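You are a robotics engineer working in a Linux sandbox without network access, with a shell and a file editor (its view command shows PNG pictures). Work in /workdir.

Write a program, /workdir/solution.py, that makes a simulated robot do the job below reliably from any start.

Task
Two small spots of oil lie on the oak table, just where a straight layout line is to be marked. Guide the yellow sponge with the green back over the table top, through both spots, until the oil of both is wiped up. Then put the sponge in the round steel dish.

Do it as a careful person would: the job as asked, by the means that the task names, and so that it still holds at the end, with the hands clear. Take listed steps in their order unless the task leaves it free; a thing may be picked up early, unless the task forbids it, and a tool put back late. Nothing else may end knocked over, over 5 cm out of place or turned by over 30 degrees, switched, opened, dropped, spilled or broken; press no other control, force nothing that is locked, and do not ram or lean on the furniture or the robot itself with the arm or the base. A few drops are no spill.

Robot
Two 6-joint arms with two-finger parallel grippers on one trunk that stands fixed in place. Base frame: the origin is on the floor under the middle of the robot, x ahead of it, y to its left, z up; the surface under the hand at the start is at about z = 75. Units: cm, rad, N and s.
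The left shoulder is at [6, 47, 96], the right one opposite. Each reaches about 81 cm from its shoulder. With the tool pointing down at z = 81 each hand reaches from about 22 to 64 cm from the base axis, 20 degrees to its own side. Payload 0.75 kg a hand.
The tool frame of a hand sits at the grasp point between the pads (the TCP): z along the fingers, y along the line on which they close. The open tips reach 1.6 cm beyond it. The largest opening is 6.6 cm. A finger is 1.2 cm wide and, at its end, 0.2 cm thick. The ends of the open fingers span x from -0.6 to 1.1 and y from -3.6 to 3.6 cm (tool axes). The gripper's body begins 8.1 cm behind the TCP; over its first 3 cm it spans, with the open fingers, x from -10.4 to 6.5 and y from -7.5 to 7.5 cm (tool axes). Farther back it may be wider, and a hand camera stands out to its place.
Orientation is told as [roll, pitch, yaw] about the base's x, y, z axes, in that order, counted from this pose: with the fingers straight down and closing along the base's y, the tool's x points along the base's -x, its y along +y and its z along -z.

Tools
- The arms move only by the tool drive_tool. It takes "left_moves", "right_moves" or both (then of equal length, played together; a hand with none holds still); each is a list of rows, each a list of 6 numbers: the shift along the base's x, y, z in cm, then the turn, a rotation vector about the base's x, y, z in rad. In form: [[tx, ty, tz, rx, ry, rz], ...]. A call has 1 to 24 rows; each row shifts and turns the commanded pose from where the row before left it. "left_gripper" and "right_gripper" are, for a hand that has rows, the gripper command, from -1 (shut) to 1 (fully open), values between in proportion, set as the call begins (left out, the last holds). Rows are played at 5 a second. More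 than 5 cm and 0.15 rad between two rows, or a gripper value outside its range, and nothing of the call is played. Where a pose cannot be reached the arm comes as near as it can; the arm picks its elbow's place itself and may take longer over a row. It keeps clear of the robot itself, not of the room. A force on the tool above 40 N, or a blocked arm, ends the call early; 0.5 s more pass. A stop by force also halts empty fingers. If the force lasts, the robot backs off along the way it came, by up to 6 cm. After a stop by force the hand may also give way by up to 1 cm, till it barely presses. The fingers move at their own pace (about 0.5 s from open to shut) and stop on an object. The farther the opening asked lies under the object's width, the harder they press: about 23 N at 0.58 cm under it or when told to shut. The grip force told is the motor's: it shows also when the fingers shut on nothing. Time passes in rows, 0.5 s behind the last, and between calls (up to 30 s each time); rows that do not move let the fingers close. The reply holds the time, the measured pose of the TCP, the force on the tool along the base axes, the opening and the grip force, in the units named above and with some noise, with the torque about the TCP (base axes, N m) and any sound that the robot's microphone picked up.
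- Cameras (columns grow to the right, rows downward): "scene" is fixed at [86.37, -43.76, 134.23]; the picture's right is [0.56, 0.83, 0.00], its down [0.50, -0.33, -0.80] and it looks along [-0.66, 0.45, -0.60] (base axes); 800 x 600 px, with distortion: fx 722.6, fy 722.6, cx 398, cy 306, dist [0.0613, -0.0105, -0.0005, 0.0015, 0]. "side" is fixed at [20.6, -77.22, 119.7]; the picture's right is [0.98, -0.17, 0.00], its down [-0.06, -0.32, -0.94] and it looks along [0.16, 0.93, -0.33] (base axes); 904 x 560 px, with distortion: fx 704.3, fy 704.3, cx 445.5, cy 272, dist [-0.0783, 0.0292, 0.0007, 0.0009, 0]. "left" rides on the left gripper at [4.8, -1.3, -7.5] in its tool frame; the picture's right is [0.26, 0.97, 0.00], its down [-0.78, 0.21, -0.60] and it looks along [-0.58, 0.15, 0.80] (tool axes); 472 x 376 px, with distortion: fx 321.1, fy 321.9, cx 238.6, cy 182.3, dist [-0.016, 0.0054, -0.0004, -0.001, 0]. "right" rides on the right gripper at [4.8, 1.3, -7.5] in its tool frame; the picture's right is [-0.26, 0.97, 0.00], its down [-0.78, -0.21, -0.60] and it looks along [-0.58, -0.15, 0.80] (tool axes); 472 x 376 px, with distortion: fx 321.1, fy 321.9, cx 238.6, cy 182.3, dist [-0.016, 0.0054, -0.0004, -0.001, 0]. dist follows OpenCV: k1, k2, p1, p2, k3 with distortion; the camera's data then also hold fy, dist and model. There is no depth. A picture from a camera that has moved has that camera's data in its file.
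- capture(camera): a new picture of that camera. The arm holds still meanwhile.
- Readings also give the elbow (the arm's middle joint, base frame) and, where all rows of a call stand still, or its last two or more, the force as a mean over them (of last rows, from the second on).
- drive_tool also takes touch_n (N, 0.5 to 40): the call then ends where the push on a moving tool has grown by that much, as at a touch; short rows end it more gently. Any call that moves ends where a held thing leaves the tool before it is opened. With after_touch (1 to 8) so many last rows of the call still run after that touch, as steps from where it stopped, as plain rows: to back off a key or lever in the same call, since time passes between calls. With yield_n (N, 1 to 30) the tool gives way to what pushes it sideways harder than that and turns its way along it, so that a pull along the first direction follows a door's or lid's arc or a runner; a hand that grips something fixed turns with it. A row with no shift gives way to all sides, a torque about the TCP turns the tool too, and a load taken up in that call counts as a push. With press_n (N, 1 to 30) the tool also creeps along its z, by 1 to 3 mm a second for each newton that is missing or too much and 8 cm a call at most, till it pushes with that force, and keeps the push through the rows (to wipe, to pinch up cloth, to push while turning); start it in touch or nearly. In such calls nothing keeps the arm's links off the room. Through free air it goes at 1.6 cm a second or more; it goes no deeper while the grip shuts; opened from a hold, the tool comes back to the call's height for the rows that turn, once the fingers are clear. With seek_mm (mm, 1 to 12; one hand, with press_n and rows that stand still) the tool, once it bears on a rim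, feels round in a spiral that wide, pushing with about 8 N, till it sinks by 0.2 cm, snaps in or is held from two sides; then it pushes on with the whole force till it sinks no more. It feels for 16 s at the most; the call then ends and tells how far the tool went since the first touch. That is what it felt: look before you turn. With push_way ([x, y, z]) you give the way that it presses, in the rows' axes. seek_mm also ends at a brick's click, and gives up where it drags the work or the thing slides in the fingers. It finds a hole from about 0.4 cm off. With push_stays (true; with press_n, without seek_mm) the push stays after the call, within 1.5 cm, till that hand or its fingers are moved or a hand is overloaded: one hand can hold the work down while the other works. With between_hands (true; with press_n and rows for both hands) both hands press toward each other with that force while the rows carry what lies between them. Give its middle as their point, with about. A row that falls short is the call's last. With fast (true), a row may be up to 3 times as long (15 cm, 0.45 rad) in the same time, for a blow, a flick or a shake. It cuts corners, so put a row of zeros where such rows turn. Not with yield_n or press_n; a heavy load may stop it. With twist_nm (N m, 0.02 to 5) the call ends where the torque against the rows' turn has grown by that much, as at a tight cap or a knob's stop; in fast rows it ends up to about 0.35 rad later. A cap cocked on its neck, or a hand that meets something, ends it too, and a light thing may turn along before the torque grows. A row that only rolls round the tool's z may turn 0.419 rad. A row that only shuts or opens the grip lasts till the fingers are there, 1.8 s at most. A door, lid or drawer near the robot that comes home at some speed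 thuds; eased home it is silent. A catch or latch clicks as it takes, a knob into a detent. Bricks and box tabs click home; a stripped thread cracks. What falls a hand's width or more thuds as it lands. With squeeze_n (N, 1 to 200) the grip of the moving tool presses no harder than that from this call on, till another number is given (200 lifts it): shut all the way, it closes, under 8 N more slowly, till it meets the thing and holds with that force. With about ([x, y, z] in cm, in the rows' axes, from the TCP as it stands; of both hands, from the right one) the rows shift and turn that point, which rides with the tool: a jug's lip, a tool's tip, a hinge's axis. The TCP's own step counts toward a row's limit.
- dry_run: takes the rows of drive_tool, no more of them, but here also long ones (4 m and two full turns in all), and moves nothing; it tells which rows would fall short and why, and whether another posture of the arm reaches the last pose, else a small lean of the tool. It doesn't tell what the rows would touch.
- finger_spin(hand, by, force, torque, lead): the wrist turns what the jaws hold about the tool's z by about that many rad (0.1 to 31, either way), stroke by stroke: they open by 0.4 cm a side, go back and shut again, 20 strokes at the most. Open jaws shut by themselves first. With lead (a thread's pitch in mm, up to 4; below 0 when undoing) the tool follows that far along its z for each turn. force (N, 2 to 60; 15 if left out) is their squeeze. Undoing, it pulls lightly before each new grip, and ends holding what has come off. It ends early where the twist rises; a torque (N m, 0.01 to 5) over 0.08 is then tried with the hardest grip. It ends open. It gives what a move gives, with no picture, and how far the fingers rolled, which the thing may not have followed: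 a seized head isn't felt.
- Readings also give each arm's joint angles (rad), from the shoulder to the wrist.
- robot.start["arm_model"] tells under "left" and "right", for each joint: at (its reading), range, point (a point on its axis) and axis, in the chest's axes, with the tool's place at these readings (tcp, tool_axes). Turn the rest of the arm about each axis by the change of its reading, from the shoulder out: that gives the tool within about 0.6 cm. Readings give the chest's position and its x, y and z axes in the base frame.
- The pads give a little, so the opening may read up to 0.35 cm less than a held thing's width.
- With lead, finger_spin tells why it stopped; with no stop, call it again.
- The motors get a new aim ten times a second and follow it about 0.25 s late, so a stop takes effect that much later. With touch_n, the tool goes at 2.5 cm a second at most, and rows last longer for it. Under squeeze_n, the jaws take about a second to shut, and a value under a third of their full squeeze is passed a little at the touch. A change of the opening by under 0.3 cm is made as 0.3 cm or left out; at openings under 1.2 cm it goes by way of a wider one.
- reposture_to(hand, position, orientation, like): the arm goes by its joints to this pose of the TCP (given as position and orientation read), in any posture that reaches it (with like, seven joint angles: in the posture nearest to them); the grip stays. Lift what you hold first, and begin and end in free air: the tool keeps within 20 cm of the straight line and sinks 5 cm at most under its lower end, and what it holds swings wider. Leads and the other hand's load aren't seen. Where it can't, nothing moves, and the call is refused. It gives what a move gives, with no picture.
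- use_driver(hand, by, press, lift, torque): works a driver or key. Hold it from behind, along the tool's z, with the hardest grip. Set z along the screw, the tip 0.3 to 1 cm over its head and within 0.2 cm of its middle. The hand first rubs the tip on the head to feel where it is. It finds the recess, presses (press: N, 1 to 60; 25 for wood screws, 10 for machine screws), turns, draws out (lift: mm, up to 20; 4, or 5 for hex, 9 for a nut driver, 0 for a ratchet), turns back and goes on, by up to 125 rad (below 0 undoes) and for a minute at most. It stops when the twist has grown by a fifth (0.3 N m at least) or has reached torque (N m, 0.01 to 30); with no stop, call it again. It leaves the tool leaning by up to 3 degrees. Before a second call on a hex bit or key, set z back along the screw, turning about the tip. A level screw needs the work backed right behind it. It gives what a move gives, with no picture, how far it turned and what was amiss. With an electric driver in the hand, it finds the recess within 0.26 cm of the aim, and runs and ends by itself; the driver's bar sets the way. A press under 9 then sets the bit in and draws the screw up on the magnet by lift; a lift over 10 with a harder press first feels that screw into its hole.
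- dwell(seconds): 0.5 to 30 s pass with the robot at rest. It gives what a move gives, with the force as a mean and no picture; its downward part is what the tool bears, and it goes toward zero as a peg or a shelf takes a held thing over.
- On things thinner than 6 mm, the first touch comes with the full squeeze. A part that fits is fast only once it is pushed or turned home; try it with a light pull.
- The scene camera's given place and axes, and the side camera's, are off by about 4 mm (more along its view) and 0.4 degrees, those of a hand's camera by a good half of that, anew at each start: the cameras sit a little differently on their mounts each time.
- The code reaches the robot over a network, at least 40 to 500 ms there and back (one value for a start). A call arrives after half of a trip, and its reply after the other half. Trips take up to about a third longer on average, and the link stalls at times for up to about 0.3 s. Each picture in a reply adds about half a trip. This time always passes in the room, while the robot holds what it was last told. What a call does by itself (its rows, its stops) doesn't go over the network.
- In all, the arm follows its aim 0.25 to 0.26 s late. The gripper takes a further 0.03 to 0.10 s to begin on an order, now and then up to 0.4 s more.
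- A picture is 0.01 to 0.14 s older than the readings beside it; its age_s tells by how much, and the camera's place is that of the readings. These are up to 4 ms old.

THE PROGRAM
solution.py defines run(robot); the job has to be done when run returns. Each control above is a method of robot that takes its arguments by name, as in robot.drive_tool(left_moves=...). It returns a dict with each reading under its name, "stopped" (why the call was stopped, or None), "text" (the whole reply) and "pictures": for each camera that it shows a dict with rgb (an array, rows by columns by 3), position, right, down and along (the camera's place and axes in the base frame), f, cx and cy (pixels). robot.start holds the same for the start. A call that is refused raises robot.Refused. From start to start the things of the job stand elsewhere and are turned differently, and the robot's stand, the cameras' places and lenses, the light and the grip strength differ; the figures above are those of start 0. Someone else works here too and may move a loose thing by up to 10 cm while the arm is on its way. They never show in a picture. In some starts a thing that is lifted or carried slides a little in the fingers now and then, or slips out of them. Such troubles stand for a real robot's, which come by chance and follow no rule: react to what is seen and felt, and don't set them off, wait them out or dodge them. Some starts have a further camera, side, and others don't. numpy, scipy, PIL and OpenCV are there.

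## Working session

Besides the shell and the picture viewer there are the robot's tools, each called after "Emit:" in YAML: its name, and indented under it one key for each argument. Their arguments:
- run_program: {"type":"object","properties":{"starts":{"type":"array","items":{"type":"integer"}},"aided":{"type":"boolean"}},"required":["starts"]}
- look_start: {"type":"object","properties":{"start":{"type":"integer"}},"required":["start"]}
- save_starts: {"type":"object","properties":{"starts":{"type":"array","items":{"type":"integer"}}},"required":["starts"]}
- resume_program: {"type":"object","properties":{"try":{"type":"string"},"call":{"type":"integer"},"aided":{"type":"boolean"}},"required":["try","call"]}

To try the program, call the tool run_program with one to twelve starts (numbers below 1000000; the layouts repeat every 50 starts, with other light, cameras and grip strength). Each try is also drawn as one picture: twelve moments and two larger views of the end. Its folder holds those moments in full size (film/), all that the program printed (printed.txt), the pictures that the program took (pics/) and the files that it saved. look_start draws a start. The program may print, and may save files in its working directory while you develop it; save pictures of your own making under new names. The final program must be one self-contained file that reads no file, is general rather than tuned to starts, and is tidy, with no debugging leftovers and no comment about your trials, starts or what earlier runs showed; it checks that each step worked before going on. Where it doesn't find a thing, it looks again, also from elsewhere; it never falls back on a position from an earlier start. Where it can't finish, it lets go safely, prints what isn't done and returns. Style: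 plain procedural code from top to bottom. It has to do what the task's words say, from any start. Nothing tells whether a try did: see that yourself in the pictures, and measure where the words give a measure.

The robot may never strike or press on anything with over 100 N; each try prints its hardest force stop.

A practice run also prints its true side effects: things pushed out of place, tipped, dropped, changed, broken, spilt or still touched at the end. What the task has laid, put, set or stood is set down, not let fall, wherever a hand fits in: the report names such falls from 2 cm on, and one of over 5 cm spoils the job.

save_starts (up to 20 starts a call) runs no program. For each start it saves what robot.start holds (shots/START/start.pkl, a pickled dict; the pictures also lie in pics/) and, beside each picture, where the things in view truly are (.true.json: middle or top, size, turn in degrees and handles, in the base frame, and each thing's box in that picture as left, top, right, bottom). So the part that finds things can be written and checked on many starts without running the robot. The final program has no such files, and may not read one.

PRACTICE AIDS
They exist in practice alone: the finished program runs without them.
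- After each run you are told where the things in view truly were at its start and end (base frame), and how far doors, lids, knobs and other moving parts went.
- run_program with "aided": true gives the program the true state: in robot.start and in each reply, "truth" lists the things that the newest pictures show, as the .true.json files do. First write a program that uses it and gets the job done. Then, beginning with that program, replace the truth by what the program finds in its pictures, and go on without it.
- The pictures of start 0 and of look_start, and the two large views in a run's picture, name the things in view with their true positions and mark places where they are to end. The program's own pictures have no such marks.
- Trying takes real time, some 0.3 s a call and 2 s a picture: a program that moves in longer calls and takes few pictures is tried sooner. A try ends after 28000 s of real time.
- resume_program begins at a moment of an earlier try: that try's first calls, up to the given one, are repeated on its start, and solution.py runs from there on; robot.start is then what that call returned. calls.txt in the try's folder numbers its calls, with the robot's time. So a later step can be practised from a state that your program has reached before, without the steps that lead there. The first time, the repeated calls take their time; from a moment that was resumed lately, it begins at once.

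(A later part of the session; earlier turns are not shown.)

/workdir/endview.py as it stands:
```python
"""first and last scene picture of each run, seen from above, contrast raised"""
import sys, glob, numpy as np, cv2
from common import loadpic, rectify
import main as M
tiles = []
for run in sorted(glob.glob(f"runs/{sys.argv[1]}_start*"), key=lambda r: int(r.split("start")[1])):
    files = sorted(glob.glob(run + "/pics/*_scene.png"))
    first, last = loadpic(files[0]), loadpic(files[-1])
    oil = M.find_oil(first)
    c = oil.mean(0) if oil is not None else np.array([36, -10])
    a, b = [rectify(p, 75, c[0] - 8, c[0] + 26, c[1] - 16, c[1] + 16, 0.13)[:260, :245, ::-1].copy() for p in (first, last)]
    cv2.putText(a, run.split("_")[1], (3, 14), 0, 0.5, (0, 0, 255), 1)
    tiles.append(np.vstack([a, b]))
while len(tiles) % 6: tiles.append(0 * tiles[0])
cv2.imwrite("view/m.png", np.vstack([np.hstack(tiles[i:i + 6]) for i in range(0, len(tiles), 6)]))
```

View /workdir/view/m.png

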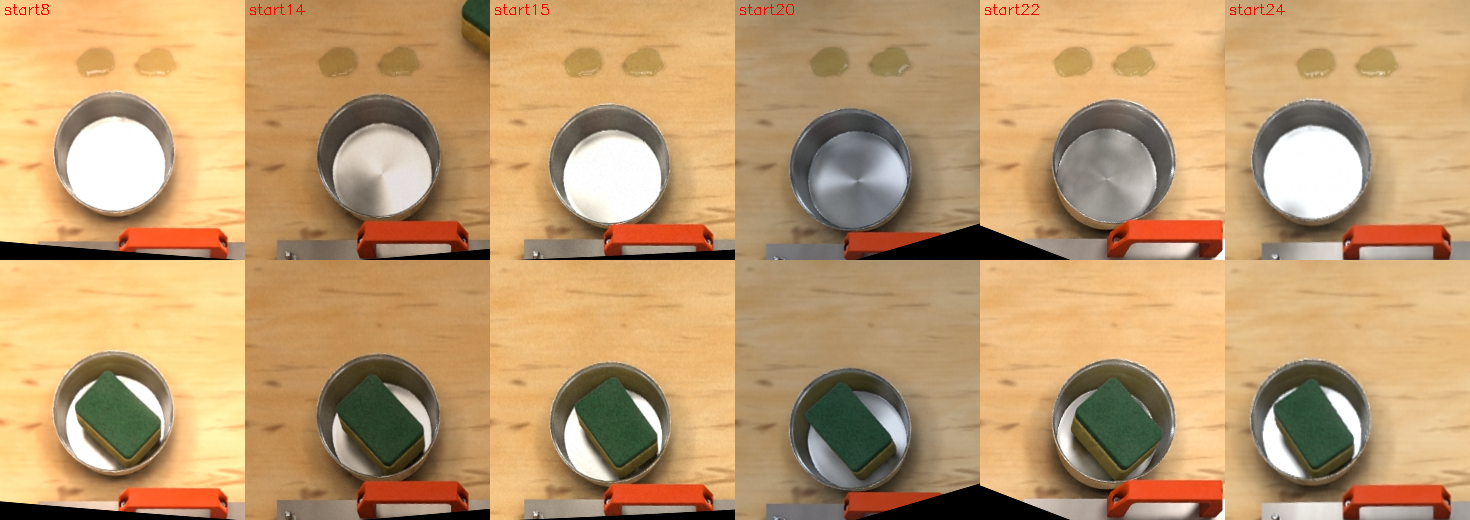

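Emit:
run_program:
  starts: [25,26,27,28,29,30,31,32,33,34,35,36]

```text
start 25: the program ran to its end; ended at 172 s after 103 calls; force stops 0; side effects: none; picture: runs/028_start25/film.png
truly, at the start (base frame, cm): sponge middle [42.5, 19.7, 76.6]; parts dish top [49.7, -11.8, 76.4], turned -88.0 degrees; hex key middle [49.5, 24.0, 75.2], turned -86.0 degrees; steel parts dish middle [49.7, -11.8, 77.1], turned -88.0 degrees; green practice cube middle [49.3, 34.7, 76.8], turned -88.0 degrees; blue practice cube middle [49.3, 38.5, 76.8], turned -90.0 degrees; cube tray middle [51.2, 38.5, 75.8], turned -90.0 degrees; black practice cube middle [53.1, 38.5, 76.8], turned -89.0 degrees; red practice cube middle [49.3, 42.3, 76.8], turned -92.0 degrees; yellow practice cube middle [53.1, 42.3, 76.8], turned -91.0 degrees
truly, at the end (base frame, cm): sponge middle [50.1, -11.1, 78.0]; parts dish top [49.7, -11.8, 76.4], turned -88.0 degrees; turntable power switch middle [30.2, -65.0, 82.3], turned to 0.0 degrees (shut 0.0, open 60.0); red practice cube middle [49.3, 42.3, 76.8], turned -92.0 degrees; blue practice cube middle [49.3, 38.5, 76.8], turned -90.0 degrees; turntable mode switch middle [30.2, -70.5, 82.3], turned to 0.0 degrees (shut 0.0, open 60.0); green practice cube middle [49.3, 34.7, 76.8], turned -88.0 degrees; yellow practice cube middle [53.1, 42.3, 76.8], turned -91.0 degrees; cube tray middle [51.2, 38.5, 75.8], turned -90.0 degrees; black practice cube middle [53.1, 38.5, 76.8], turned -89.0 degrees; thumb screw middle [52.5, 49.8, 76.4], turned -90.0 degrees; thumb screw middle [52.5, 53.4, 76.4], turned -90.0 degrees; thumb screw middle [52.5, 57.0, 76.4], turned -90.0 degrees; turntable speed switch middle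 [30.2, -76.0, 82.3], turned to 0.0 degrees (shut 0.0, open 60.0); hex key middle [49.5, 24.0, 75.2], turned -86.0 degrees; turntable disc middle [44.5, -76.0, 82.2], turned to 0.0 degrees (shut 0.0, open 360.0)
truly, parts that move: yellow box stop release knob turns from 0 (shut) to 40 (open) degrees: -0 at the start, -0 to -0 on the way, -0 at the end; turntable power switch turns from 0 (shut) to 60 (open) degrees: 0 at the start, 0 to 0 on the way, 0 at the end; turntable mode switch turns from 0 (shut) to 60 (open) degrees: 0 at the start, 0 to 0 on the way, 0 at the end; turntable speed switch turns from 0 (shut) to 60 (open) degrees: 0 at the start, 0 to 0 on the way, 0 at the end; turntable disc turns from 0 (shut) to 360 (open) degrees: 0 at the start, 0 to 0 on the way, 0 at the end; turntable reset button slides from 0 (shut) to 3 (open) mm: -0 at the start, -0 to -0 on the way, -0 at the end
Done.
sponge [42.  19.4 78.2] left y-1.4 t0.00 s45 grasp [ 0.3 -0.6] o0.91 slide6.8 LETGO True | sponge [31.1  4.  78.2] right y2.1 t0.40 s53 grasp [ 0.6 -0.1] o0.92 o0.93 oil0 o0.93 o0.93 oil0 film0.012 o0.94 slide5.6 LETGO True | sponge [ 50.  -11.3  79.6]

start 26: the program ran to its end; ended at 195 s after 142 calls; force stops 0; side effects: none; picture: runs/028_start26/film.png
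truly, at the start (base frame, cm): sponge middle [41.5, 17.1, 76.6]; parts dish top [52.0, -5.0, 76.4], turned -90.0 degrees; steel parts dish middle [52.0, -5.0, 77.1], turned -90.0 degrees; hex key middle [49.5, 29.0, 75.2], turned -86.0 degrees
truly, at the end (base frame, cm): sponge middle [52.6, -5.3, 78.0]; parts dish top [52.0, -5.8, 76.4], turned -100.0 degrees; turntable power switch middle [30.2, -60.0, 82.3], turned to 0.0 degrees (shut 0.0, open 60.0); turntable mode switch middle [30.2, -65.5, 82.3], turned to 0.0 degrees (shut 0.0, open 60.0); blue practice cube middle [49.3, 43.5, 76.8], turned -90.0 degrees; red practice cube middle [49.3, 47.3, 76.8], turned -92.0 degrees; green practice cube middle [49.3, 39.7, 76.8], turned -88.0 degrees; cube tray middle [51.2, 43.5, 75.8], turned -90.0 degrees; black practice cube middle [53.1, 43.5, 76.8], turned -89.0 degrees; yellow practice cube middle [53.1, 47.3, 76.8], turned -91.0 degrees; hex key middle [49.5, 29.0, 75.2], turned -86.0 degrees; thumb screw middle [52.5, 54.8, 76.4], turned -90.0 degrees; turntable disc middle [44.5, -71.0, 82.2], turned to 0.0 degrees (shut 0.0, open 360.0); thumb screw middle [52.5, 58.4, 76.4], turned -90.0 degrees; thumb screw middle [52.5, 62.0, 76.4], turned -90.0 degrees; yellow box stop release knob middle [68.5, 44.7, 87.4], turned to -0.0 degrees (shut 0.0, open 40.0)
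truly, parts that move: yellow box stop release knob turns from 0 (shut) to 40 (open) degrees: -0 at the start, -0 to -0 on the way, -0 at the end; turntable power switch turns from 0 (shut) to 60 (open) degrees: 0 at the start, 0 to 0 on the way, 0 at the end; turntable mode switch turns from 0 (shut) to 60 (open) degrees: 0 at the start, 0 to 0 on the way, 0 at the end; turntable disc turns from 0 (shut) to 360 (open) degrees: 0 at the start, 0 to 0 on the way, 0 at the end
Done.
sponge [42.3 17.2 78.2] left y-0.0 t0.00 s47 STOP(23s stopped in row 1 (left hand): the held t w3.5) grasp [-0.7 -0.1] o0.93 slide6.5 STOP(45s stopped in row 1 (left hand): the held t w3.9) STOP(46s stopped in row 2 (left hand): the held t w3.6) slide5.2 STOP(60s stopped in row 2 (left hand): the held t w3.9) STOP(61s stopped in row 2 (left hand): the held t w3.8) STOP(61s stopped in row 2 (left hand): the held t w3.8) STOP(62s stopped in row 2 (left hand): the held t w3.0) slide4.6 LETGO True | sponge [30.5  9.4 78.2] right y2.0 t0.40 s56 STOP(100s stopped in row 1 (right hand): the held  w3.5) grasp [-1.4  0.5] o0.87 o0.87 oil0 o0.87 o0.87 oil0 film0.015 o0.87 slide5.1 STOP(178s stopped in row 1 (right hand): the held  w3.9) STOP(179s stopped in row 2 (right hand): the held  w3.6) slide2.3 LETGO True | sponge [53.3 -5.1 79.6]

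start 27: the program ran to its end; ended at 154 s after 104 calls; force stops 0; side effects: none; picture: runs/028_start27/film.png
truly, at the start (base frame, cm): sponge middle [38.8, 10.7, 76.6]; parts dish top [52.0, -15.0, 76.4], turned -90.0 degrees; hex key middle [49.5, 19.0, 75.2], turned -86.0 degrees; green practice cube middle [49.3, 29.7, 76.8], turned -88.0 degrees; blue practice cube middle [49.3, 33.5, 76.8], turned -90.0 degrees; steel parts dish middle [52.0, -15.0, 77.1], turned -90.0 degrees; black practice cube middle [53.1, 33.5, 76.8], turned -89.0 degrees; cube tray middle [51.2, 33.5, 75.8], turned -90.0 degrees; red practice cube middle [49.3, 37.3, 76.8], turned -92.0 degrees; yellow practice cube middle [53.1, 37.3, 76.8], turned -91.0 degrees; yellow box stop release knob middle [68.5, 34.7, 87.4], turned to -0.0 degrees (shut 0.0, open 40.0); yellow box stop button middle [68.5, 34.7, 86.2], slid to -0.0 (shut 0.0, open 0.5)
truly, at the end (base frame, cm): sponge middle [52.2, -14.8, 78.0]; parts dish top [52.0, -15.1, 76.4], turned -92.0 degrees; red practice cube middle [49.3, 37.3, 76.8], turned -92.0 degrees; blue practice cube middle [49.3, 33.5, 76.8], turned -90.0 degrees; thumb screw middle [52.5, 44.8, 76.4], turned -90.0 degrees; thumb screw middle [52.5, 48.4, 76.4], turned -90.0 degrees; green practice cube middle [49.3, 29.7, 76.8], turned -88.0 degrees; yellow practice cube middle [53.1, 37.3, 76.8], turned -91.0 degrees; thumb screw middle [52.5, 52.0, 76.4], turned -90.0 degrees; cube tray middle [51.2, 33.5, 75.8], turned -90.0 degrees; black practice cube middle [53.1, 33.5, 76.8], turned -89.0 degrees; hex key middle [49.5, 19.0, 75.2], turned -86.0 degrees; yellow box stop release knob middle [68.5, 34.7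, 87.4], turned to -0.0 degrees (shut 0.0, open 40.0); steel parts dish middle [52.0, -15.1, 77.1], turned -92.0 degrees; yellow stop box middle [68.5, 35.4, 82.3], turned -90.0 degrees
truly, parts that move: yellow box stop release knob turns from 0 (shut) to 40 (open) degrees: -0 at the start, -0 to -0 on the way, -0 at the end; yellow box stop button slides from 0 (shut) to 5 (open) mm: -0 at the start, -0 to -0 on the way, -0 at the end
Done.
sponge [38.5 10.7 78.2] left y-1.7 t0.00 s49 grasp [ 0.1 -0.8] o0.93 slide6.6 LETGO True | sponge [30.8  1.8 78.2] right y2.1 t0.40 s51 grasp [0.3 0.3] o0.85 o0.80 oil0 o0.80 o0.80 oil0 film0.016 o0.80 slide5.2 LETGO True | sponge [ 51.7 -14.8  79.6]

start 28: the program ran to its end; ended at 157 s after 104 calls; force stops 0; side effects: none; picture: runs/028_start28/film.png
truly, at the start (base frame, cm): sponge middle [41.6, 7.8, 76.6]; parts dish top [52.0, -15.0, 76.4], turned -90.0 degrees; steel parts dish middle [52.0, -15.0, 77.1], turned -90.0 degrees; hex key middle [49.5, 19.0, 75.2], turned -86.0 degrees; green practice cube middle [49.3, 29.7, 76.8], turned -88.0 degrees; blue practice cube middle [49.3, 33.5, 76.8], turned -90.0 degrees; cube tray middle [51.2, 33.5, 75.8], turned -90.0 degrees; black practice cube middle [53.1, 33.5, 76.8], turned -89.0 degrees; red practice cube middle [49.3, 37.3, 76.8], turned -92.0 degrees; yellow practice cube middle [53.1, 37.3, 76.8], turned -91.0 degrees
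truly, at the end (base frame, cm): sponge middle [52.7, -14.7, 78.0]; parts dish top [52.0, -15.0, 76.4], turned -90.0 degrees; red practice cube middle [49.3, 37.3, 76.8], turned -92.0 degrees; blue practice cube middle [49.3, 33.5, 76.8], turned -90.0 degrees; thumb screw middle [52.5, 44.8, 76.4], turned -90.0 degrees; green practice cube middle [49.3, 29.7, 76.8], turned -88.0 degrees; thumb screw middle [52.5, 48.4, 76.4], turned -90.0 degrees; yellow practice cube middle [53.1, 37.3, 76.8], turned -91.0 degrees; thumb screw middle [52.5, 52.0, 76.4], turned -90.0 degrees; cube tray middle [51.2, 33.5, 75.8], turned -90.0 degrees; black practice cube middle [53.1, 33.5, 76.8], turned -89.0 degrees; hex key middle [49.5, 19.0, 75.2], turned -86.0 degrees; yellow box stop release knob middle [68.5, 34.7, 87.4], turned to -0.0 degrees (shut 0.0, open 40.0); yellow box stop button middle [68.5, 34.7, 86.2], slid to -0.0 (shut 0.0, open 0.5); steel parts dish middle [52.0, -15.0, 77.1], turned -90.0 degrees
truly, parts that move: yellow box stop release knob turns from 0 (shut) to 40 (open) degrees: -0 at the start, -0 to -0 on the way, -0 at the end; yellow box stop button slides from 0 (shut) to 5 (open) mm: -0 at the start, -0 to -0 on the way, -0 at the end
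Done.
sponge [41.4  8.  78.2] left y0.4 t0.00 s53 grasp [0.3 0.3] o0.92 slide6.5 LETGO True | sponge [30.4  1.9 78.2] right y2.1 t0.40 s51 grasp [ 0.5 -0.5] o0.88 o0.87 oil0 o0.88 o0.87 oil0 film0.016 o0.88 slide5.7 LETGO True | sponge [ 52.6 -14.6  79.6]

start 29: the program ran to its end; ended at 138 s after 78 calls; force stops 0; side effects: none; picture: runs/028_start29/film.png
truly, at the start (base frame, cm): sponge middle [38.6, 3.8, 76.6]; parts dish top [51.5, -10.8, 76.4], turned -85.0 degrees; steel parts dish middle [51.5, -10.8, 77.1], turned -85.0 degrees; hex key middle [49.5, 24.0, 75.2], turned -86.0 degrees; green practice cube middle [49.3, 34.7, 76.8], turned -88.0 degrees; turntable power switch middle [30.2, -65.0, 82.3], turned to 0.0 degrees (shut 0.0, open 60.0); blue practice cube middle [49.3, 38.5, 76.8], turned -90.0 degrees; black practice cube middle [53.1, 38.5, 76.8], turned -89.0 degrees; cube tray middle [51.2, 38.5, 75.8], turned -90.0 degrees
truly, at the end (base frame, cm): sponge middle [52.2, -11.0, 78.0]; parts dish top [51.5, -10.9, 76.4], turned -87.0 degrees; turntable power switch middle [30.2, -65.0, 82.3], turned to 0.0 degrees (shut 0.0, open 60.0); red practice cube middle [49.3, 42.3, 76.8], turned -92.0 degrees; blue practice cube middle [49.3, 38.5, 76.8], turned -90.0 degrees; green practice cube middle [49.3, 34.7, 76.8], turned -88.0 degrees; turntable mode switch middle [30.2, -70.5, 82.3], turned to 0.0 degrees (shut 0.0, open 60.0); yellow practice cube middle [53.1, 42.3, 76.8], turned -91.0 degrees; cube tray middle [51.2, 38.5, 75.8], turned -90.0 degrees; black practice cube middle [53.1, 38.5, 76.8], turned -89.0 degrees; thumb screw middle [52.5, 49.8, 76.4], turned -90.0 degrees; turntable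 speed switch middle [30.2, -76.0, 82.3], turned to 0.0 degrees (shut 0.0, open 60.0); hex key middle [49.5, 24.0, 75.2], turned -86.0 degrees; turntable disc middle [44.5, -76.0, 82.2], turned to 0.0 degrees (shut 0.0, open 360.0); yellow box stop release knob middle [68.5, 39.7, 87.4], turned to -0.0 degrees (shut 0.0, open 40.0); yellow box stop button middle [68.5, 39.7, 86.2], slid to -0.0 (shut 0.0, open 0.5)
truly, parts that move: turntable power switch turns from 0 (shut) to 60 (open) degrees: 0 at the start, 0 to 0 on the way, 0 at the end; yellow box stop release knob turns from 0 (shut) to 40 (open) degrees: -0 at the start, -0 to -0 on the way, -0 at the end; yellow box stop button slides from 0 (shut) to 5 (open) mm: -0 at the start, -0 to -0 on the way, -0 at the end; turntable mode switch turns from 0 (shut) to 60 (open) degrees: 0 at the start, 0 to 0 on the way, 0 at the end; turntable speed switch turns from 0 (shut) to 60 (open) degrees: 0 at the start, 0 to 0 on the way, 0 at the end; turntable disc turns from 0 (shut) to 360 (open) degrees: 0 at the start, 0 to 0 on the way, 0 at the end
Done.
sponge [38.4  4.5 78.2] right y0.0 t0.40 s57 STOP(28s stopped in row 1 (right hand): the held  w3.5) grasp [ 0.3 -0.9] o0.90 o0.89 oil0 o0.90 o0.89 oil0 film0.023 o0.90 o0.89 oil0 film0.008 o0.91 slide5.4 LETGO True | sponge [ 52.3 -10.4  79.6]

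start 30: the program ran to its end; ended at 139 s after 83 calls; force stops 0; side effects: none; picture: runs/028_start30/film.png
truly, at the start (base frame, cm): sponge middle [41.1, 4.2, 76.6]; parts dish top [47.0, -15.0, 76.4], turned -90.0 degrees; steel parts dish middle [47.0, -15.0, 77.1], turned -90.0 degrees; hex key middle [44.5, 19.0, 75.2], turned -86.0 degrees; green practice cube middle [44.3, 29.7, 76.8], turned -88.0 degrees; blue practice cube middle [44.3, 33.5, 76.8], turned -90.0 degrees
truly, at the end (base frame, cm): sponge middle [46.6, -14.4, 78.0]; parts dish top [46.4, -14.6, 76.4], turned -81.0 degrees; red practice cube middle [44.3, 37.3, 76.8], turned -92.0 degrees; blue practice cube middle [44.3, 33.5, 76.8], turned -90.0 degrees; yellow practice cube middle [48.1, 37.3, 76.8], turned -91.0 degrees; green practice cube middle [44.3, 29.7, 76.8], turned -88.0 degrees; turntable power switch middle [25.2, -70.0, 82.3], turned to 0.0 degrees (shut 0.0, open 60.0); black practice cube middle [48.1, 33.5, 76.8], turned -89.0 degrees; cube tray middle [46.2, 33.5, 75.8], turned -90.0 degrees; turntable mode switch middle [25.2, -75.5, 82.3], turned to 0.0 degrees (shut 0.0, open 60.0); yellow box stop release knob middle [63.5, 34.7, 87.4], turned to -0.0 degrees (shut 0.0, open 40.0); hex key middle [44.5, 19.0, 75.2], turned -86.0 degrees; yellow stop box middle [63.5, 35.4, 82.3], turned -90.0 degrees; turntable speed switch middle [25.2, -81.0, 82.3], turned to 0.0 degrees (shut 0.0, open 60.0); steel parts dish middle [46.4, -14.6, 77.1], turned -81.0 degrees; turntable disc middle [39.5, -81.0, 82.2], turned to 0.0 degrees (shut 0.0, open 360.0)
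truly, parts that move: yellow box stop release knob turns from 0 (shut) to 40 (open) degrees: -0 at the start, -0 to -0 on the way, -0 at the end; turntable power switch turns from 0 (shut) to 60 (open) degrees: 0 at the start, 0 to 0 on the way, 0 at the end; turntable mode switch turns from 0 (shut) to 60 (open) degrees: 0 at the start, 0 to 0 on the way, 0 at the end; turntable speed switch turns from 0 (shut) to 60 (open) degrees: 0 at the start, 0 to 0 on the way, 0 at the end; turntable disc turns from 0 (shut) to 360 (open) degrees: 0 at the start, 0 to 0 on the way, 0 at the end; yellow box stop button slides from 0 (shut) to 5 (open) mm: -0 at the start, -0 to -0 on the way, -0 at the end
Done.
sponge [40.7  3.6 78.2] right y1.3 t0.40 s54 grasp [0.3 0.2] o0.90 o0.89 oil0 o0.89 o0.89 oil0 film0.026 o0.89 o0.89 oil0 film0.009 o0.90 slide5.2 STOP(121s stopped in row 2 (right hand): the held  w3.6) slide2.0 LETGO True | sponge [ 46.2 -14.9  79.6]

start 31: the program ran to its end; ended at 156 s after 103 calls; force stops 0; side effects: none; picture: runs/028_start31/film.png
truly, at the start (base frame, cm): sponge middle [36.3, 12.0, 76.6]; parts dish top [55.7, -16.9, 76.4], turned 90.0 degrees; hex key middle [54.5, 24.0, 75.2], turned -86.0 degrees; green practice cube middle [54.3, 34.7, 76.8], turned -88.0 degrees; steel parts dish middle [55.7, -16.9, 77.1], turned 90.0 degrees; blue practice cube middle [54.3, 38.5, 76.8], turned -90.0 degrees; cube tray middle [56.2, 38.5, 75.8], turned -90.0 degrees; black practice cube middle [58.1, 38.5, 76.8], turned -89.0 degrees; red practice cube middle [54.3, 42.3, 76.8], turned -92.0 degrees; yellow practice cube middle [58.1, 42.3, 76.8], turned -91.0 degrees
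truly, at the end (base frame, cm): sponge middle [55.9, -16.9, 78.0]; parts dish top [55.6, -17.0, 76.4], turned 90.0 degrees; red practice cube middle [54.3, 42.3, 76.8], turned -92.0 degrees; blue practice cube middle [54.3, 38.5, 76.8], turned -90.0 degrees; green practice cube middle [54.3, 34.7, 76.8], turned -88.0 degrees; yellow practice cube middle [58.1, 42.3, 76.8], turned -91.0 degrees; cube tray middle [56.2, 38.5, 75.8], turned -90.0 degrees; black practice cube middle [58.1, 38.5, 76.8], turned -89.0 degrees; thumb screw middle [57.5, 49.8, 76.4], turned -90.0 degrees; thumb screw middle [57.5, 53.4, 76.4], turned -90.0 degrees; thumb screw middle [57.5, 57.0, 76.4], turned -90.0 degrees; hex key middle [54.5, 24.0, 75.2], turned -86.0 degrees; turntable disc middle [49.5, -76.0, 82.2], turned to 0.0 degrees (shut 0.0, open 360.0)
truly, parts that move: mouse wheel turns from 0 (shut) to 360 (open) degrees: -0 at the start, -0 to -0 on the way, -0 at the end; turntable disc turns from 0 (shut) to 360 (open) degrees: 0 at the start, 0 to 0 on the way, 0 at the end
Done.
sponge [36.6 11.7 78.2] left y-1.9 t0.00 s47 grasp [-0.4  0.7] o0.94 slide6.3 LETGO True | sponge [32.7  2.1 78.2] right y2.1 t0.40 s52 grasp [-0.5  0. ] o0.90 o0.89 oil0 o0.89 o0.89 oil0 film0.011 o0.90 slide5.4 LETGO True | sponge [ 56.2 -17.   79.6]

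start 32: the program ran to its end; ended at 187 s after 107 calls; force stops 0; side effects: none; picture: runs/028_start32/film.png
truly, at the start (base frame, cm): sponge middle [45.4, 7.2, 76.6]; parts dish top [55.7, -18.1, 76.4], turned 3.0 degrees; hex key middle [54.5, 24.0, 75.2], turned -86.0 degrees; green practice cube middle [54.3, 34.7, 76.8], turned -88.0 degrees; steel parts dish middle [55.7, -18.1, 77.1], turned 3.0 degrees; blue practice cube middle [54.3, 38.5, 76.8], turned -90.0 degrees; cube tray middle [56.2, 38.5, 75.8], turned -90.0 degrees; black practice cube middle [58.1, 38.5, 76.8], turned -89.0 degrees; red practice cube middle [54.3, 42.3, 76.8], turned -92.0 degrees
truly, at the end (base frame, cm): sponge middle [56.1, -17.7, 78.0]; parts dish top [55.6, -18.1, 76.4], turned 3.0 degrees; turntable power switch middle [35.2, -65.0, 82.3], turned to 0.0 degrees (shut 0.0, open 60.0); turntable mode switch middle [35.2, -70.5, 82.3], turned to 0.0 degrees (shut 0.0, open 60.0); red practice cube middle [54.3, 42.3, 76.8], turned -92.0 degrees; blue practice cube middle [54.3, 38.5, 76.8], turned -90.0 degrees; green practice cube middle [54.3, 34.7, 76.8], turned -88.0 degrees; cube tray middle [56.2, 38.5, 75.8], turned -90.0 degrees; yellow practice cube middle [58.1, 42.3, 76.8], turned -91.0 degrees; black practice cube middle [58.1, 38.5, 76.8], turned -89.0 degrees; thumb screw middle [57.5, 49.8, 76.4], turned -90.0 degrees; turntable speed switch middle [35.2, -76.0, 82.3], turned to 0.0 degrees (shut 0.0, open 60.0); thumb screw middle [57.5, 53.4, 76.4], turned -90.0 degrees; thumb screw middle [57.5, 57.0, 76.4], turned -90.0 degrees; hex key middle [54.5, 24.0, 75.2], turned -86.0 degrees; turntable disc middle [49.5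, -76.0, 82.2], turned to 0.0 degrees (shut 0.0, open 360.0)
truly, parts that move: turntable power switch turns from 0 (shut) to 60 (open) degrees: 0 at the start, 0 to 0 on the way, 0 at the end; turntable mode switch turns from 0 (shut) to 60 (open) degrees: 0 at the start, 0 to 0 on the way, 0 at the end; turntable speed switch turns from 0 (shut) to 60 (open) degrees: 0 at the start, 0 to 0 on the way, 0 at the end; turntable disc turns from 0 (shut) to 360 (open) degrees: 0 at the start, 0 to 0 on the way, 0 at the end; yellow box stop release knob turns from 0 (shut) to 40 (open) degrees: -0 at the start, -0 to -0 on the way, -0 at the end; yellow box stop button slides from 0 (shut) to 5 (open) mm: -0 at the start, -0 to -0 on the way, -0 at the end; turntable reset button slides from 0 (shut) to 3 (open) mm: -0 at the start, -0 to -0 on the way, -0 at the end; mouse wheel turns from 0 (shut) to 360 (open) degrees: -0 at the start, -0 to -0 on the way, -0 at the end
Done.
sponge [45.5  7.5 78.2] left y-2.1 t0.00 s56 STOP(30s stopped in row 4 (left hand): the held t w3.0) grasp [-0.1 -0.6] o0.94 slide6.5 LETGO True | sponge [33.   2.  78.2] right y2.1 t0.40 s53 STOP(88s stopped in row 3 (right hand): the held  w3.6) grasp [-0.2 -0.1] o0.93 o0.91 oil36 o0.91 o0.90 oil0 film0.010 o0.90 slide5.3 LETGO True | sponge [ 56.  -17.4  79.6]

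start 33: the program ran to its end; ended at 157 s after 104 calls; force stops 0; side effects: none; picture: runs/028_start33/film.png
truly, at the start (base frame, cm): sponge middle [42.0, 10.1, 76.6]; parts dish top [50.6, -10.4, 76.4], turned -90.0 degrees; hex key middle [49.5, 24.0, 75.2], turned -86.0 degrees; steel parts dish middle [50.6, -10.4, 77.1], turned -90.0 degrees; green practice cube middle [49.3, 34.7, 76.8], turned -88.0 degrees; blue practice cube middle [49.3, 38.5, 76.8], turned -90.0 degrees; cube tray middle [51.2, 38.5, 75.8], turned -90.0 degrees; black practice cube middle [53.1, 38.5, 76.8], turned -89.0 degrees; red practice cube middle [49.3, 42.3, 76.8], turned -92.0 degrees; yellow practice cube middle [53.1, 42.3, 76.8], turned -91.0 degrees
truly, at the end (base frame, cm): sponge middle [50.7, -9.8, 78.0]; parts dish top [50.4, -10.4, 76.4], turned -88.0 degrees; red practice cube middle [49.3, 42.3, 76.8], turned -92.0 degrees; blue practice cube middle [49.3, 38.5, 76.8], turned -90.0 degrees; green practice cube middle [49.3, 34.7, 76.8], turned -88.0 degrees; yellow practice cube middle [53.1, 42.3, 76.8], turned -91.0 degrees; cube tray middle [51.2, 38.5, 75.8], turned -90.0 degrees; black practice cube middle [53.1, 38.5, 76.8], turned -89.0 degrees; thumb screw middle [52.5, 49.8, 76.4], turned -90.0 degrees; thumb screw middle [52.5, 53.4, 76.4], turned -90.0 degrees; thumb screw middle [52.5, 57.0, 76.4], turned -90.0 degrees; hex key middle [49.5, 24.0, 75.2], turned -86.0 degrees; turntable disc middle [44.5, -76.0, 82.2], turned to 0.0 degrees (shut 0.0, open 360.0); yellow box stop release knob middle [68.5, 39.7, 87.4], turned to -0.0 degrees (shut 0.0, open 40.0); yellow box stop button middle [68.5, 39.7, 86.2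], slid to -0.0 (shut 0.0, open 0.5); yellow stop box middle [68.5, 40.4, 82.3], turned -90.0 degrees
truly, parts that move: yellow box stop release knob turns from 0 (shut) to 40 (open) degrees: -0 at the start, -0 to -0 on the way, -0 at the end; yellow box stop button slides from 0 (shut) to 5 (open) mm: -0 at the start, -0 to -0 on the way, -0 at the end; turntable disc turns from 0 (shut) to 360 (open) degrees: 0 at the start, 0 to 0 on the way, 0 at the end
Done.
sponge [41.6 10.5 78.2] left y-2.3 t0.00 s51 grasp [ 0.2 -1. ] o0.93 slide6.3 LETGO True | sponge [30.6  5.5 78.2] right y2.1 t0.40 s54 grasp [ 0.1 -0.4] o0.89 o0.89 oil0 o0.90 o0.89 oil0 film0.013 o0.90 slide5.7 LETGO True | sponge [50.3 -9.3 79.6]

start 34: the program ran to its end; ended at 172 s after 117 calls; force stops 0; side effects: none; picture: runs/028_start34/film.png
truly, at the start (base frame, cm): sponge middle [36.7, 17.1, 76.6]; parts dish top [50.6, -15.0, 76.4], turned -95.0 degrees; hex key middle [49.5, 24.0, 75.2], turned -86.0 degrees; green practice cube middle [49.3, 34.7, 76.8], turned -88.0 degrees; blue practice cube middle [49.3, 38.5, 76.8], turned -90.0 degrees; black practice cube middle [53.1, 38.5, 76.8], turned -89.0 degrees; cube tray middle [51.2, 38.5, 75.8], turned -90.0 degrees; red practice cube middle [49.3, 42.3, 76.8], turned -92.0 degrees; yellow practice cube middle [53.1, 42.3, 76.8], turned -91.0 degrees; steel parts dish middle [50.6, -15.0, 77.1], turned -95.0 degrees; yellow box stop release knob middle [68.5, 39.7, 87.4], turned to -0.0 degrees (shut 0.0, open 40.0); yellow box stop button middle [68.5, 39.7, 86.2], slid to -0.0 (shut 0.0, open 0.5); yellow stop box middle [68.5, 40.4, 82.3], turned -90.0 degrees; thumb screw middle [52.5, 49.8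, 76.4], turned -90.0 degrees
truly, at the end (base frame, cm): sponge middle [51.4, -14.6, 78.0]; parts dish top [50.6, -15.0, 76.4], turned -95.0 degrees; turntable power switch middle [30.2, -65.0, 82.3], turned to 0.0 degrees (shut 0.0, open 60.0); red practice cube middle [49.3, 42.3, 76.8], turned -92.0 degrees; blue practice cube middle [49.3, 38.5, 76.8], turned -90.0 degrees; green practice cube middle [49.3, 34.7, 76.8], turned -88.0 degrees; turntable mode switch middle [30.2, -70.5, 82.3], turned to 0.0 degrees (shut 0.0, open 60.0); yellow practice cube middle [53.1, 42.3, 76.8], turned -91.0 degrees; cube tray middle [51.2, 38.5, 75.8], turned -90.0 degrees; black practice cube middle [53.1, 38.5, 76.8], turned -89.0 degrees; thumb screw middle [52.5, 49.8, 76.4], turned -90.0 degrees; thumb screw middle [52.5, 53.4, 76.4], turned -90.0 degrees; thumb screw middle [52.5, 57.0, 76.4], turned -90.0 degrees; turntable speed switch middle [30.2, -76.0, 82.3], turned to 0.0 degrees (shut 0.0, open 60.0); hex key middle [49.5, 24.0, 75.2], turned -86.0 degrees; turntable disc middle [44.5, -76.0, 82.2], turned to 0.0 degrees (shut 0.0, open 360.0)
truly, parts that move: yellow box stop release knob turns from 0 (shut) to 40 (open) degrees: -0 at the start, -0 to -0 on the way, -0 at the end; yellow box stop button slides from 0 (shut) to 5 (open) mm: -0 at the start, -0 to -0 on the way, -0 at the end; turntable power switch turns from 0 (shut) to 60 (open) degrees: 0 at the start, 0 to 0 on the way, 0 at the end; turntable mode switch turns from 0 (shut) to 60 (open) degrees: 0 at the start, 0 to 0 on the way, 0 at the end; turntable speed switch turns from 0 (shut) to 60 (open) degrees: 0 at the start, 0 to 0 on the way, 0 at the end; turntable disc turns from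 0 (shut) to 360 (open) degrees: 0 at the start, 0 to 0 on the way, 0 at the end; turntable reset button slides from 0 (shut) to 3 (open) mm: -0 at the start, -0 to -0 on the way, -0 at the end
Done.
sponge [36.4 16.9 78.2] left y-2.3 t0.00 s43 grasp [ 0.2 -0.1] o0.94 slide6.6 LETGO True | sponge [30.9  4.2 78.2] right y2.1 t0.40 s53 STOP(72s stopped in row 3 (right hand): the held  w3.7) STOP(73s stopped in row 2 (right hand): the held  w3.8) grasp [0.2 0.4] o0.89 o0.88 oil0 o0.89 o0.89 oil0 film0.027 o0.89 o0.88 oil0 film0.007 o0.90 slide5.2 LETGO True | sponge [ 51.3 -14.7  79.6]

start 35: the program ran to its end; ended at 159 s after 105 calls; force stops 0; side effects: none; picture: runs/028_start35/film.png
truly, at the start (base frame, cm): sponge middle [40.5, 15.0, 76.6]; parts dish top [50.5, -3.5, 76.4], turned -97.0 degrees; hex key middle [49.5, 29.0, 75.2], turned -86.0 degrees; steel parts dish middle [50.5, -3.5, 77.1], turned -97.0 degrees; green practice cube middle [49.3, 39.7, 76.8], turned -88.0 degrees; blue practice cube middle [49.3, 43.5, 76.8], turned -90.0 degrees; black practice cube middle [53.1, 43.5, 76.8], turned -89.0 degrees; cube tray middle [51.2, 43.5, 75.8], turned -90.0 degrees
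truly, at the end (base frame, cm): sponge middle [50.8, -2.8, 78.0]; parts dish top [50.5, -3.5, 76.4], turned -97.0 degrees; turntable power switch middle [30.2, -60.0, 82.3], turned to 0.0 degrees (shut 0.0, open 60.0); turntable mode switch middle [30.2, -65.5, 82.3], turned to 0.0 degrees (shut 0.0, open 60.0); blue practice cube middle [49.3, 43.5, 76.8], turned -90.0 degrees; red practice cube middle [49.3, 47.3, 76.8], turned -92.0 degrees; green practice cube middle [49.3, 39.7, 76.8], turned -88.0 degrees; cube tray middle [51.2, 43.5, 75.8], turned -90.0 degrees; black practice cube middle [53.1, 43.5, 76.8], turned -89.0 degrees; turntable speed switch middle [30.2, -71.0, 82.3], turned to 0.0 degrees (shut 0.0, open 60.0); yellow practice cube middle [53.1, 47.3, 76.8], turned -91.0 degrees; hex key middle [49.5, 29.0, 75.2], turned -86.0 degrees; thumb screw middle [52.5, 54.8, 76.4], turned -90.0 degrees; turntable disc middle [44.5, -71.0, 82.2], turned to 0.0 degrees (shut 0.0, open 360.0); turntable reset button middle [30.2, -76.5, 81.7], slid to -0.0 (shut 0.0, open 0.3); turntable start button middle [30.2, -82.0, 81.7], slid to -0.0 (shut 0.0, open 0.3)
truly, parts that move: yellow box stop release knob turns from 0 (shut) to 40 (open) degrees: -0 at the start, -0 to -0 on the way, -0 at the end; turntable power switch turns from 0 (shut) to 60 (open) degrees: 0 at the start, 0 to 0 on the way, 0 at the end; turntable mode switch turns from 0 (shut) to 60 (open) degrees: 0 at the start, 0 to 0 on the way, 0 at the end; turntable speed switch turns from 0 (shut) to 60 (open) degrees: 0 at the start, 0 to 0 on the way, 0 at the end; turntable disc turns from 0 (shut) to 360 (open) degrees: 0 at the start, 0 to 0 on the way, 0 at the end; turntable reset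 button slides from 0 (shut) to 3 (open) mm: -0 at the start, -0 to -0 on the way, -0 at the end; turntable start button slides from 0 (shut) to 3 (open) mm: -0 at the start, -0 to -0 on the way, -0 at the end; yellow box stop button slides from 0 (shut) to 5 (open) mm: -0 at the start, -0 to -0 on the way, -0 at the end
Done.
sponge [40.7 14.7 78.2] left y-1.0 t0.00 s47 grasp [-0.2 -0.3] o0.91 slide6.7 LETGO True | sponge [30.8  9.6 78.2] right y1.8 t0.40 s56 STOP(72s stopped in row 4 (right hand): the held  w3.8) grasp [-0.3 -0. ] o0.92 o0.91 oil0 o0.91 o0.91 oil0 film0.010 o0.92 slide5.4 LETGO True | sponge [51.  -2.9 79.6]

start 36: the program ran to its end; ended at 121 s after 69 calls; force stops 0; side effects: none; picture: runs/028_start36/film.png
truly, at the start (base frame, cm): sponge middle [30.7, 9.2, 76.6]; parts dish top [51.3, -7.4, 76.4], turned 94.0 degrees; steel parts dish middle [51.3, -7.4, 77.1], turned 94.0 degrees; hex key middle [49.5, 24.0, 75.2], turned -86.0 degrees; green practice cube middle [49.3, 34.7, 76.8], turned -88.0 degrees; blue practice cube middle [49.3, 38.5, 76.8], turned -90.0 degrees; black practice cube middle [53.1, 38.5, 76.8], turned -89.0 degrees; cube tray middle [51.2, 38.5, 75.8], turned -90.0 degrees; red practice cube middle [49.3, 42.3, 76.8], turned -92.0 degrees; turntable power switch middle [30.2, -65.0, 82.3], turned to 0.0 degrees (shut 0.0, open 60.0)
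truly, at the end (base frame, cm): sponge middle [51.6, -6.9, 78.0]; parts dish top [51.2, -7.5, 76.4], turned 93.0 degrees; turntable power switch middle [30.2, -65.0, 82.3], turned to 0.0 degrees (shut 0.0, open 60.0); red practice cube middle [49.3, 42.3, 76.8], turned -92.0 degrees; blue practice cube middle [49.3, 38.5, 76.8], turned -90.0 degrees; turntable mode switch middle [30.2, -70.5, 82.3], turned to 0.0 degrees (shut 0.0, open 60.0); green practice cube middle [49.3, 34.7, 76.8], turned -88.0 degrees; cube tray middle [51.2, 38.5, 75.8], turned -90.0 degrees; black practice cube middle [53.1, 38.5, 76.8], turned -89.0 degrees; turntable speed switch middle [30.2, -76.0, 82.3], turned to 0.0 degrees (shut 0.0, open 60.0); hex key middle [49.5, 24.0, 75.2], turned -86.0 degrees; turntable disc middle [44.5, -76.0, 82.2], turned to 0.0 degrees (shut 0.0, open 360.0); yellow box stop release knob middle [68.5, 39.7, 87.4], turned to -0.0 degrees (shut 0.0, open 40.0); yellow stop box middle [68.5, 40.4, 82.3], turned -90.0 degrees
truly, parts that move: turntable power switch turns from 0 (shut) to 60 (open) degrees: 0 at the start, 0 to 0 on the way, 0 at the end; yellow box stop release knob turns from 0 (shut) to 40 (open) degrees: -0 at the start, -0 to -0 on the way, -0 at the end; turntable mode switch turns from 0 (shut) to 60 (open) degrees: 0 at the start, 0 to 0 on the way, 0 at the end; turntable speed switch turns from 0 (shut) to 60 (open) degrees: 0 at the start, 0 to 0 on the way, 0 at the end; turntable disc turns from 0 (shut) to 360 (open) degrees: 0 at the start, 0 to 0 on the way, 0 at the end; yellow box stop button slides from 0 (shut) to 5 (open) mm: -0 at the start, -0 to -0 on the way, -0 at the end
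Done.
sponge [30.4  9.4 78.2] right y0.3 t0.40 s56 grasp [ 0.2 -0.2] o0.91 o0.90 oil0 o0.90 o0.90 oil0 film0.010 o0.90 slide5.1 LETGO True | sponge [51.3 -6.7 79.6]
```

```bash
cd /workdir && python3 endview.py 028 && tail -40 runs/028_start26/log.txt | cut -c1-200
```

```text
carry right [53.3 -4.3] 0.73 True height 8.2
o0.87
   rim [52.8 -4.8] 62
DISH_IN_PLACE True
   r t 166.3 p [51.7 -3.7 80.3] err [-0.   0.7  1. ] F [-3.9, -3.7, 4.8] w 3.47 9.3
   r t 168.0 p [51.8 -3.8 78.5] err [0.1 0.7 1.3] F [-3.5, -3.3, 5.1] w 3.5 9.3
SET_DOWN True
PUT_IN_DISH True
   r t 169.6 p [51.9 -3.8 78.4] err [0.2 0.7 1.1] F [9.8, 9.8, 6.9] w 6.58 0.0
   sight [51.8 -3.5 79.5] [43.  -3.7 -4.5] misfit 0.01 tips [ 0.1 -3.4 -2.9] [ 0.2  3.2 -2.6]
   r t 170.9 p [52.  -3.9 78.3] err [0.3 0.5 1.1] F [4.1, 2.8, 3.7] w 6.61 0.2
   r t 172.6 p [50.8 -5.1 78.3] err [ 0.1  0.3 -0.6] F [16.4, 17.3, -4.0] w 6.58 0.1
   r t 174.2 p [49.5 -6.2 78.2] err [-0.1  0.1 -1.3] F [17.2, 16.9, -6.7] w 6.58 0.4
   r t 175.7 p [48.4 -7.  79.1] err [-0.2  0.3 -1.1] F [16.7, 16.7, -6.9] w 6.58 0.0
   r t 176.9 p [48.1 -7.2 79.2] err [-0.2  0.3 -0.8] F [15.5, 16.6, -6.3] w 6.58 0.0
slide5.1
   sight [50.4 -4.9 79.5] [45.  -5.2 -2.6] misfit 0.01 tips [-3.1 -3.3 -2. ] [-2.8  3.3 -2. ]
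   r t 178.4 p [48.1 -7.2 79.2] err [0. 0. 0.] F [5.5, 5.9, 0.6] w 3.92 4.9
STOP(178s stopped in row 1 (right hand): the held  w3.9)
   r t 179.0 p [48.1 -7.2 79.2] err [0. 0. 0.] F [1.1, 0.3, 0.0] w 3.58 6.4
STOP(179s stopped in row 2 (right hand): the held  w3.6)
   r t 180.4 p [48.1 -7.2 79.3] err [0. 0. 0.] F [-3.9, -4.8, 0.2] w 3.58 6.6
   r t 181.9 p [49.6 -6.  79.9] err [-0.1  0.1  0.6] F [-13.7, -14.4, 2.6] w 3.58 6.3
   r t 183.5 p [49.7 -6.1 79.9] err [-0.   0.1  0.6] F [-8.6, -7.1, 3.7] w 6.58 0.1
   sight [51.8 -3.9 79.5] [44.8 -5.  -4.3] misfit 0.01 tips [-2.9 -3.4 -1.4] [-2.6  3.2 -1.2]
   r t 184.7 p [49.8 -6.1 79.9] err [0.2 0.  0.6] F [-7.1, -8.0, 3.7] w 6.58 0.1
   r t 186.3 p [48.5 -7.3 79. ] err [-0.1 -0.2 -1.4] F [16.8, 15.1, -6.4] w 6.58 0.1
   r t 187.6 p [48.1 -7.5 79.6] err [-0.2 -0.1 -1.4] F [14.8, 14.9, -5.9] w 6.58 0.1
slide2.3
   sight [51.8 -3.8 79.5] [46.  -5.7 -2.8] misfit 0.02 tips [-5.2 -3.2 -1.7] [-4.7  3.4 -1.7]
   r t 189.7 p [48.  -7.6 83.1] err [-0.2 -0.2 -1.9] F [0.7, 0.2, -8.9] w 6.58 0.0
   sight [52.2 -4.1 79.6] [45.5 -4.3 -4.5] misfit 0.07 tips [-5.3 -3.2  1.9] [-5.   3.4  1.9]
LETGO True |
   r t 191.8 p [47.  -8.7 91.5] err [ 0.2  0.1 -1.5] F [3.9, 3.0, -7.4] w 6.58 0.0
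   r t 195.0 p [ 30.5 -43.6 102.8] err [0.5 0.4 0.8] F [10.2, 1.9, 1.5] w 6.58 0.0
   rim [52.9 -5.6] 43
find_dish None
   rim [52.4 -5.7] 69
find_dish [52.4 -5.7]
sponge [53.3 -5.1 79.6]
```

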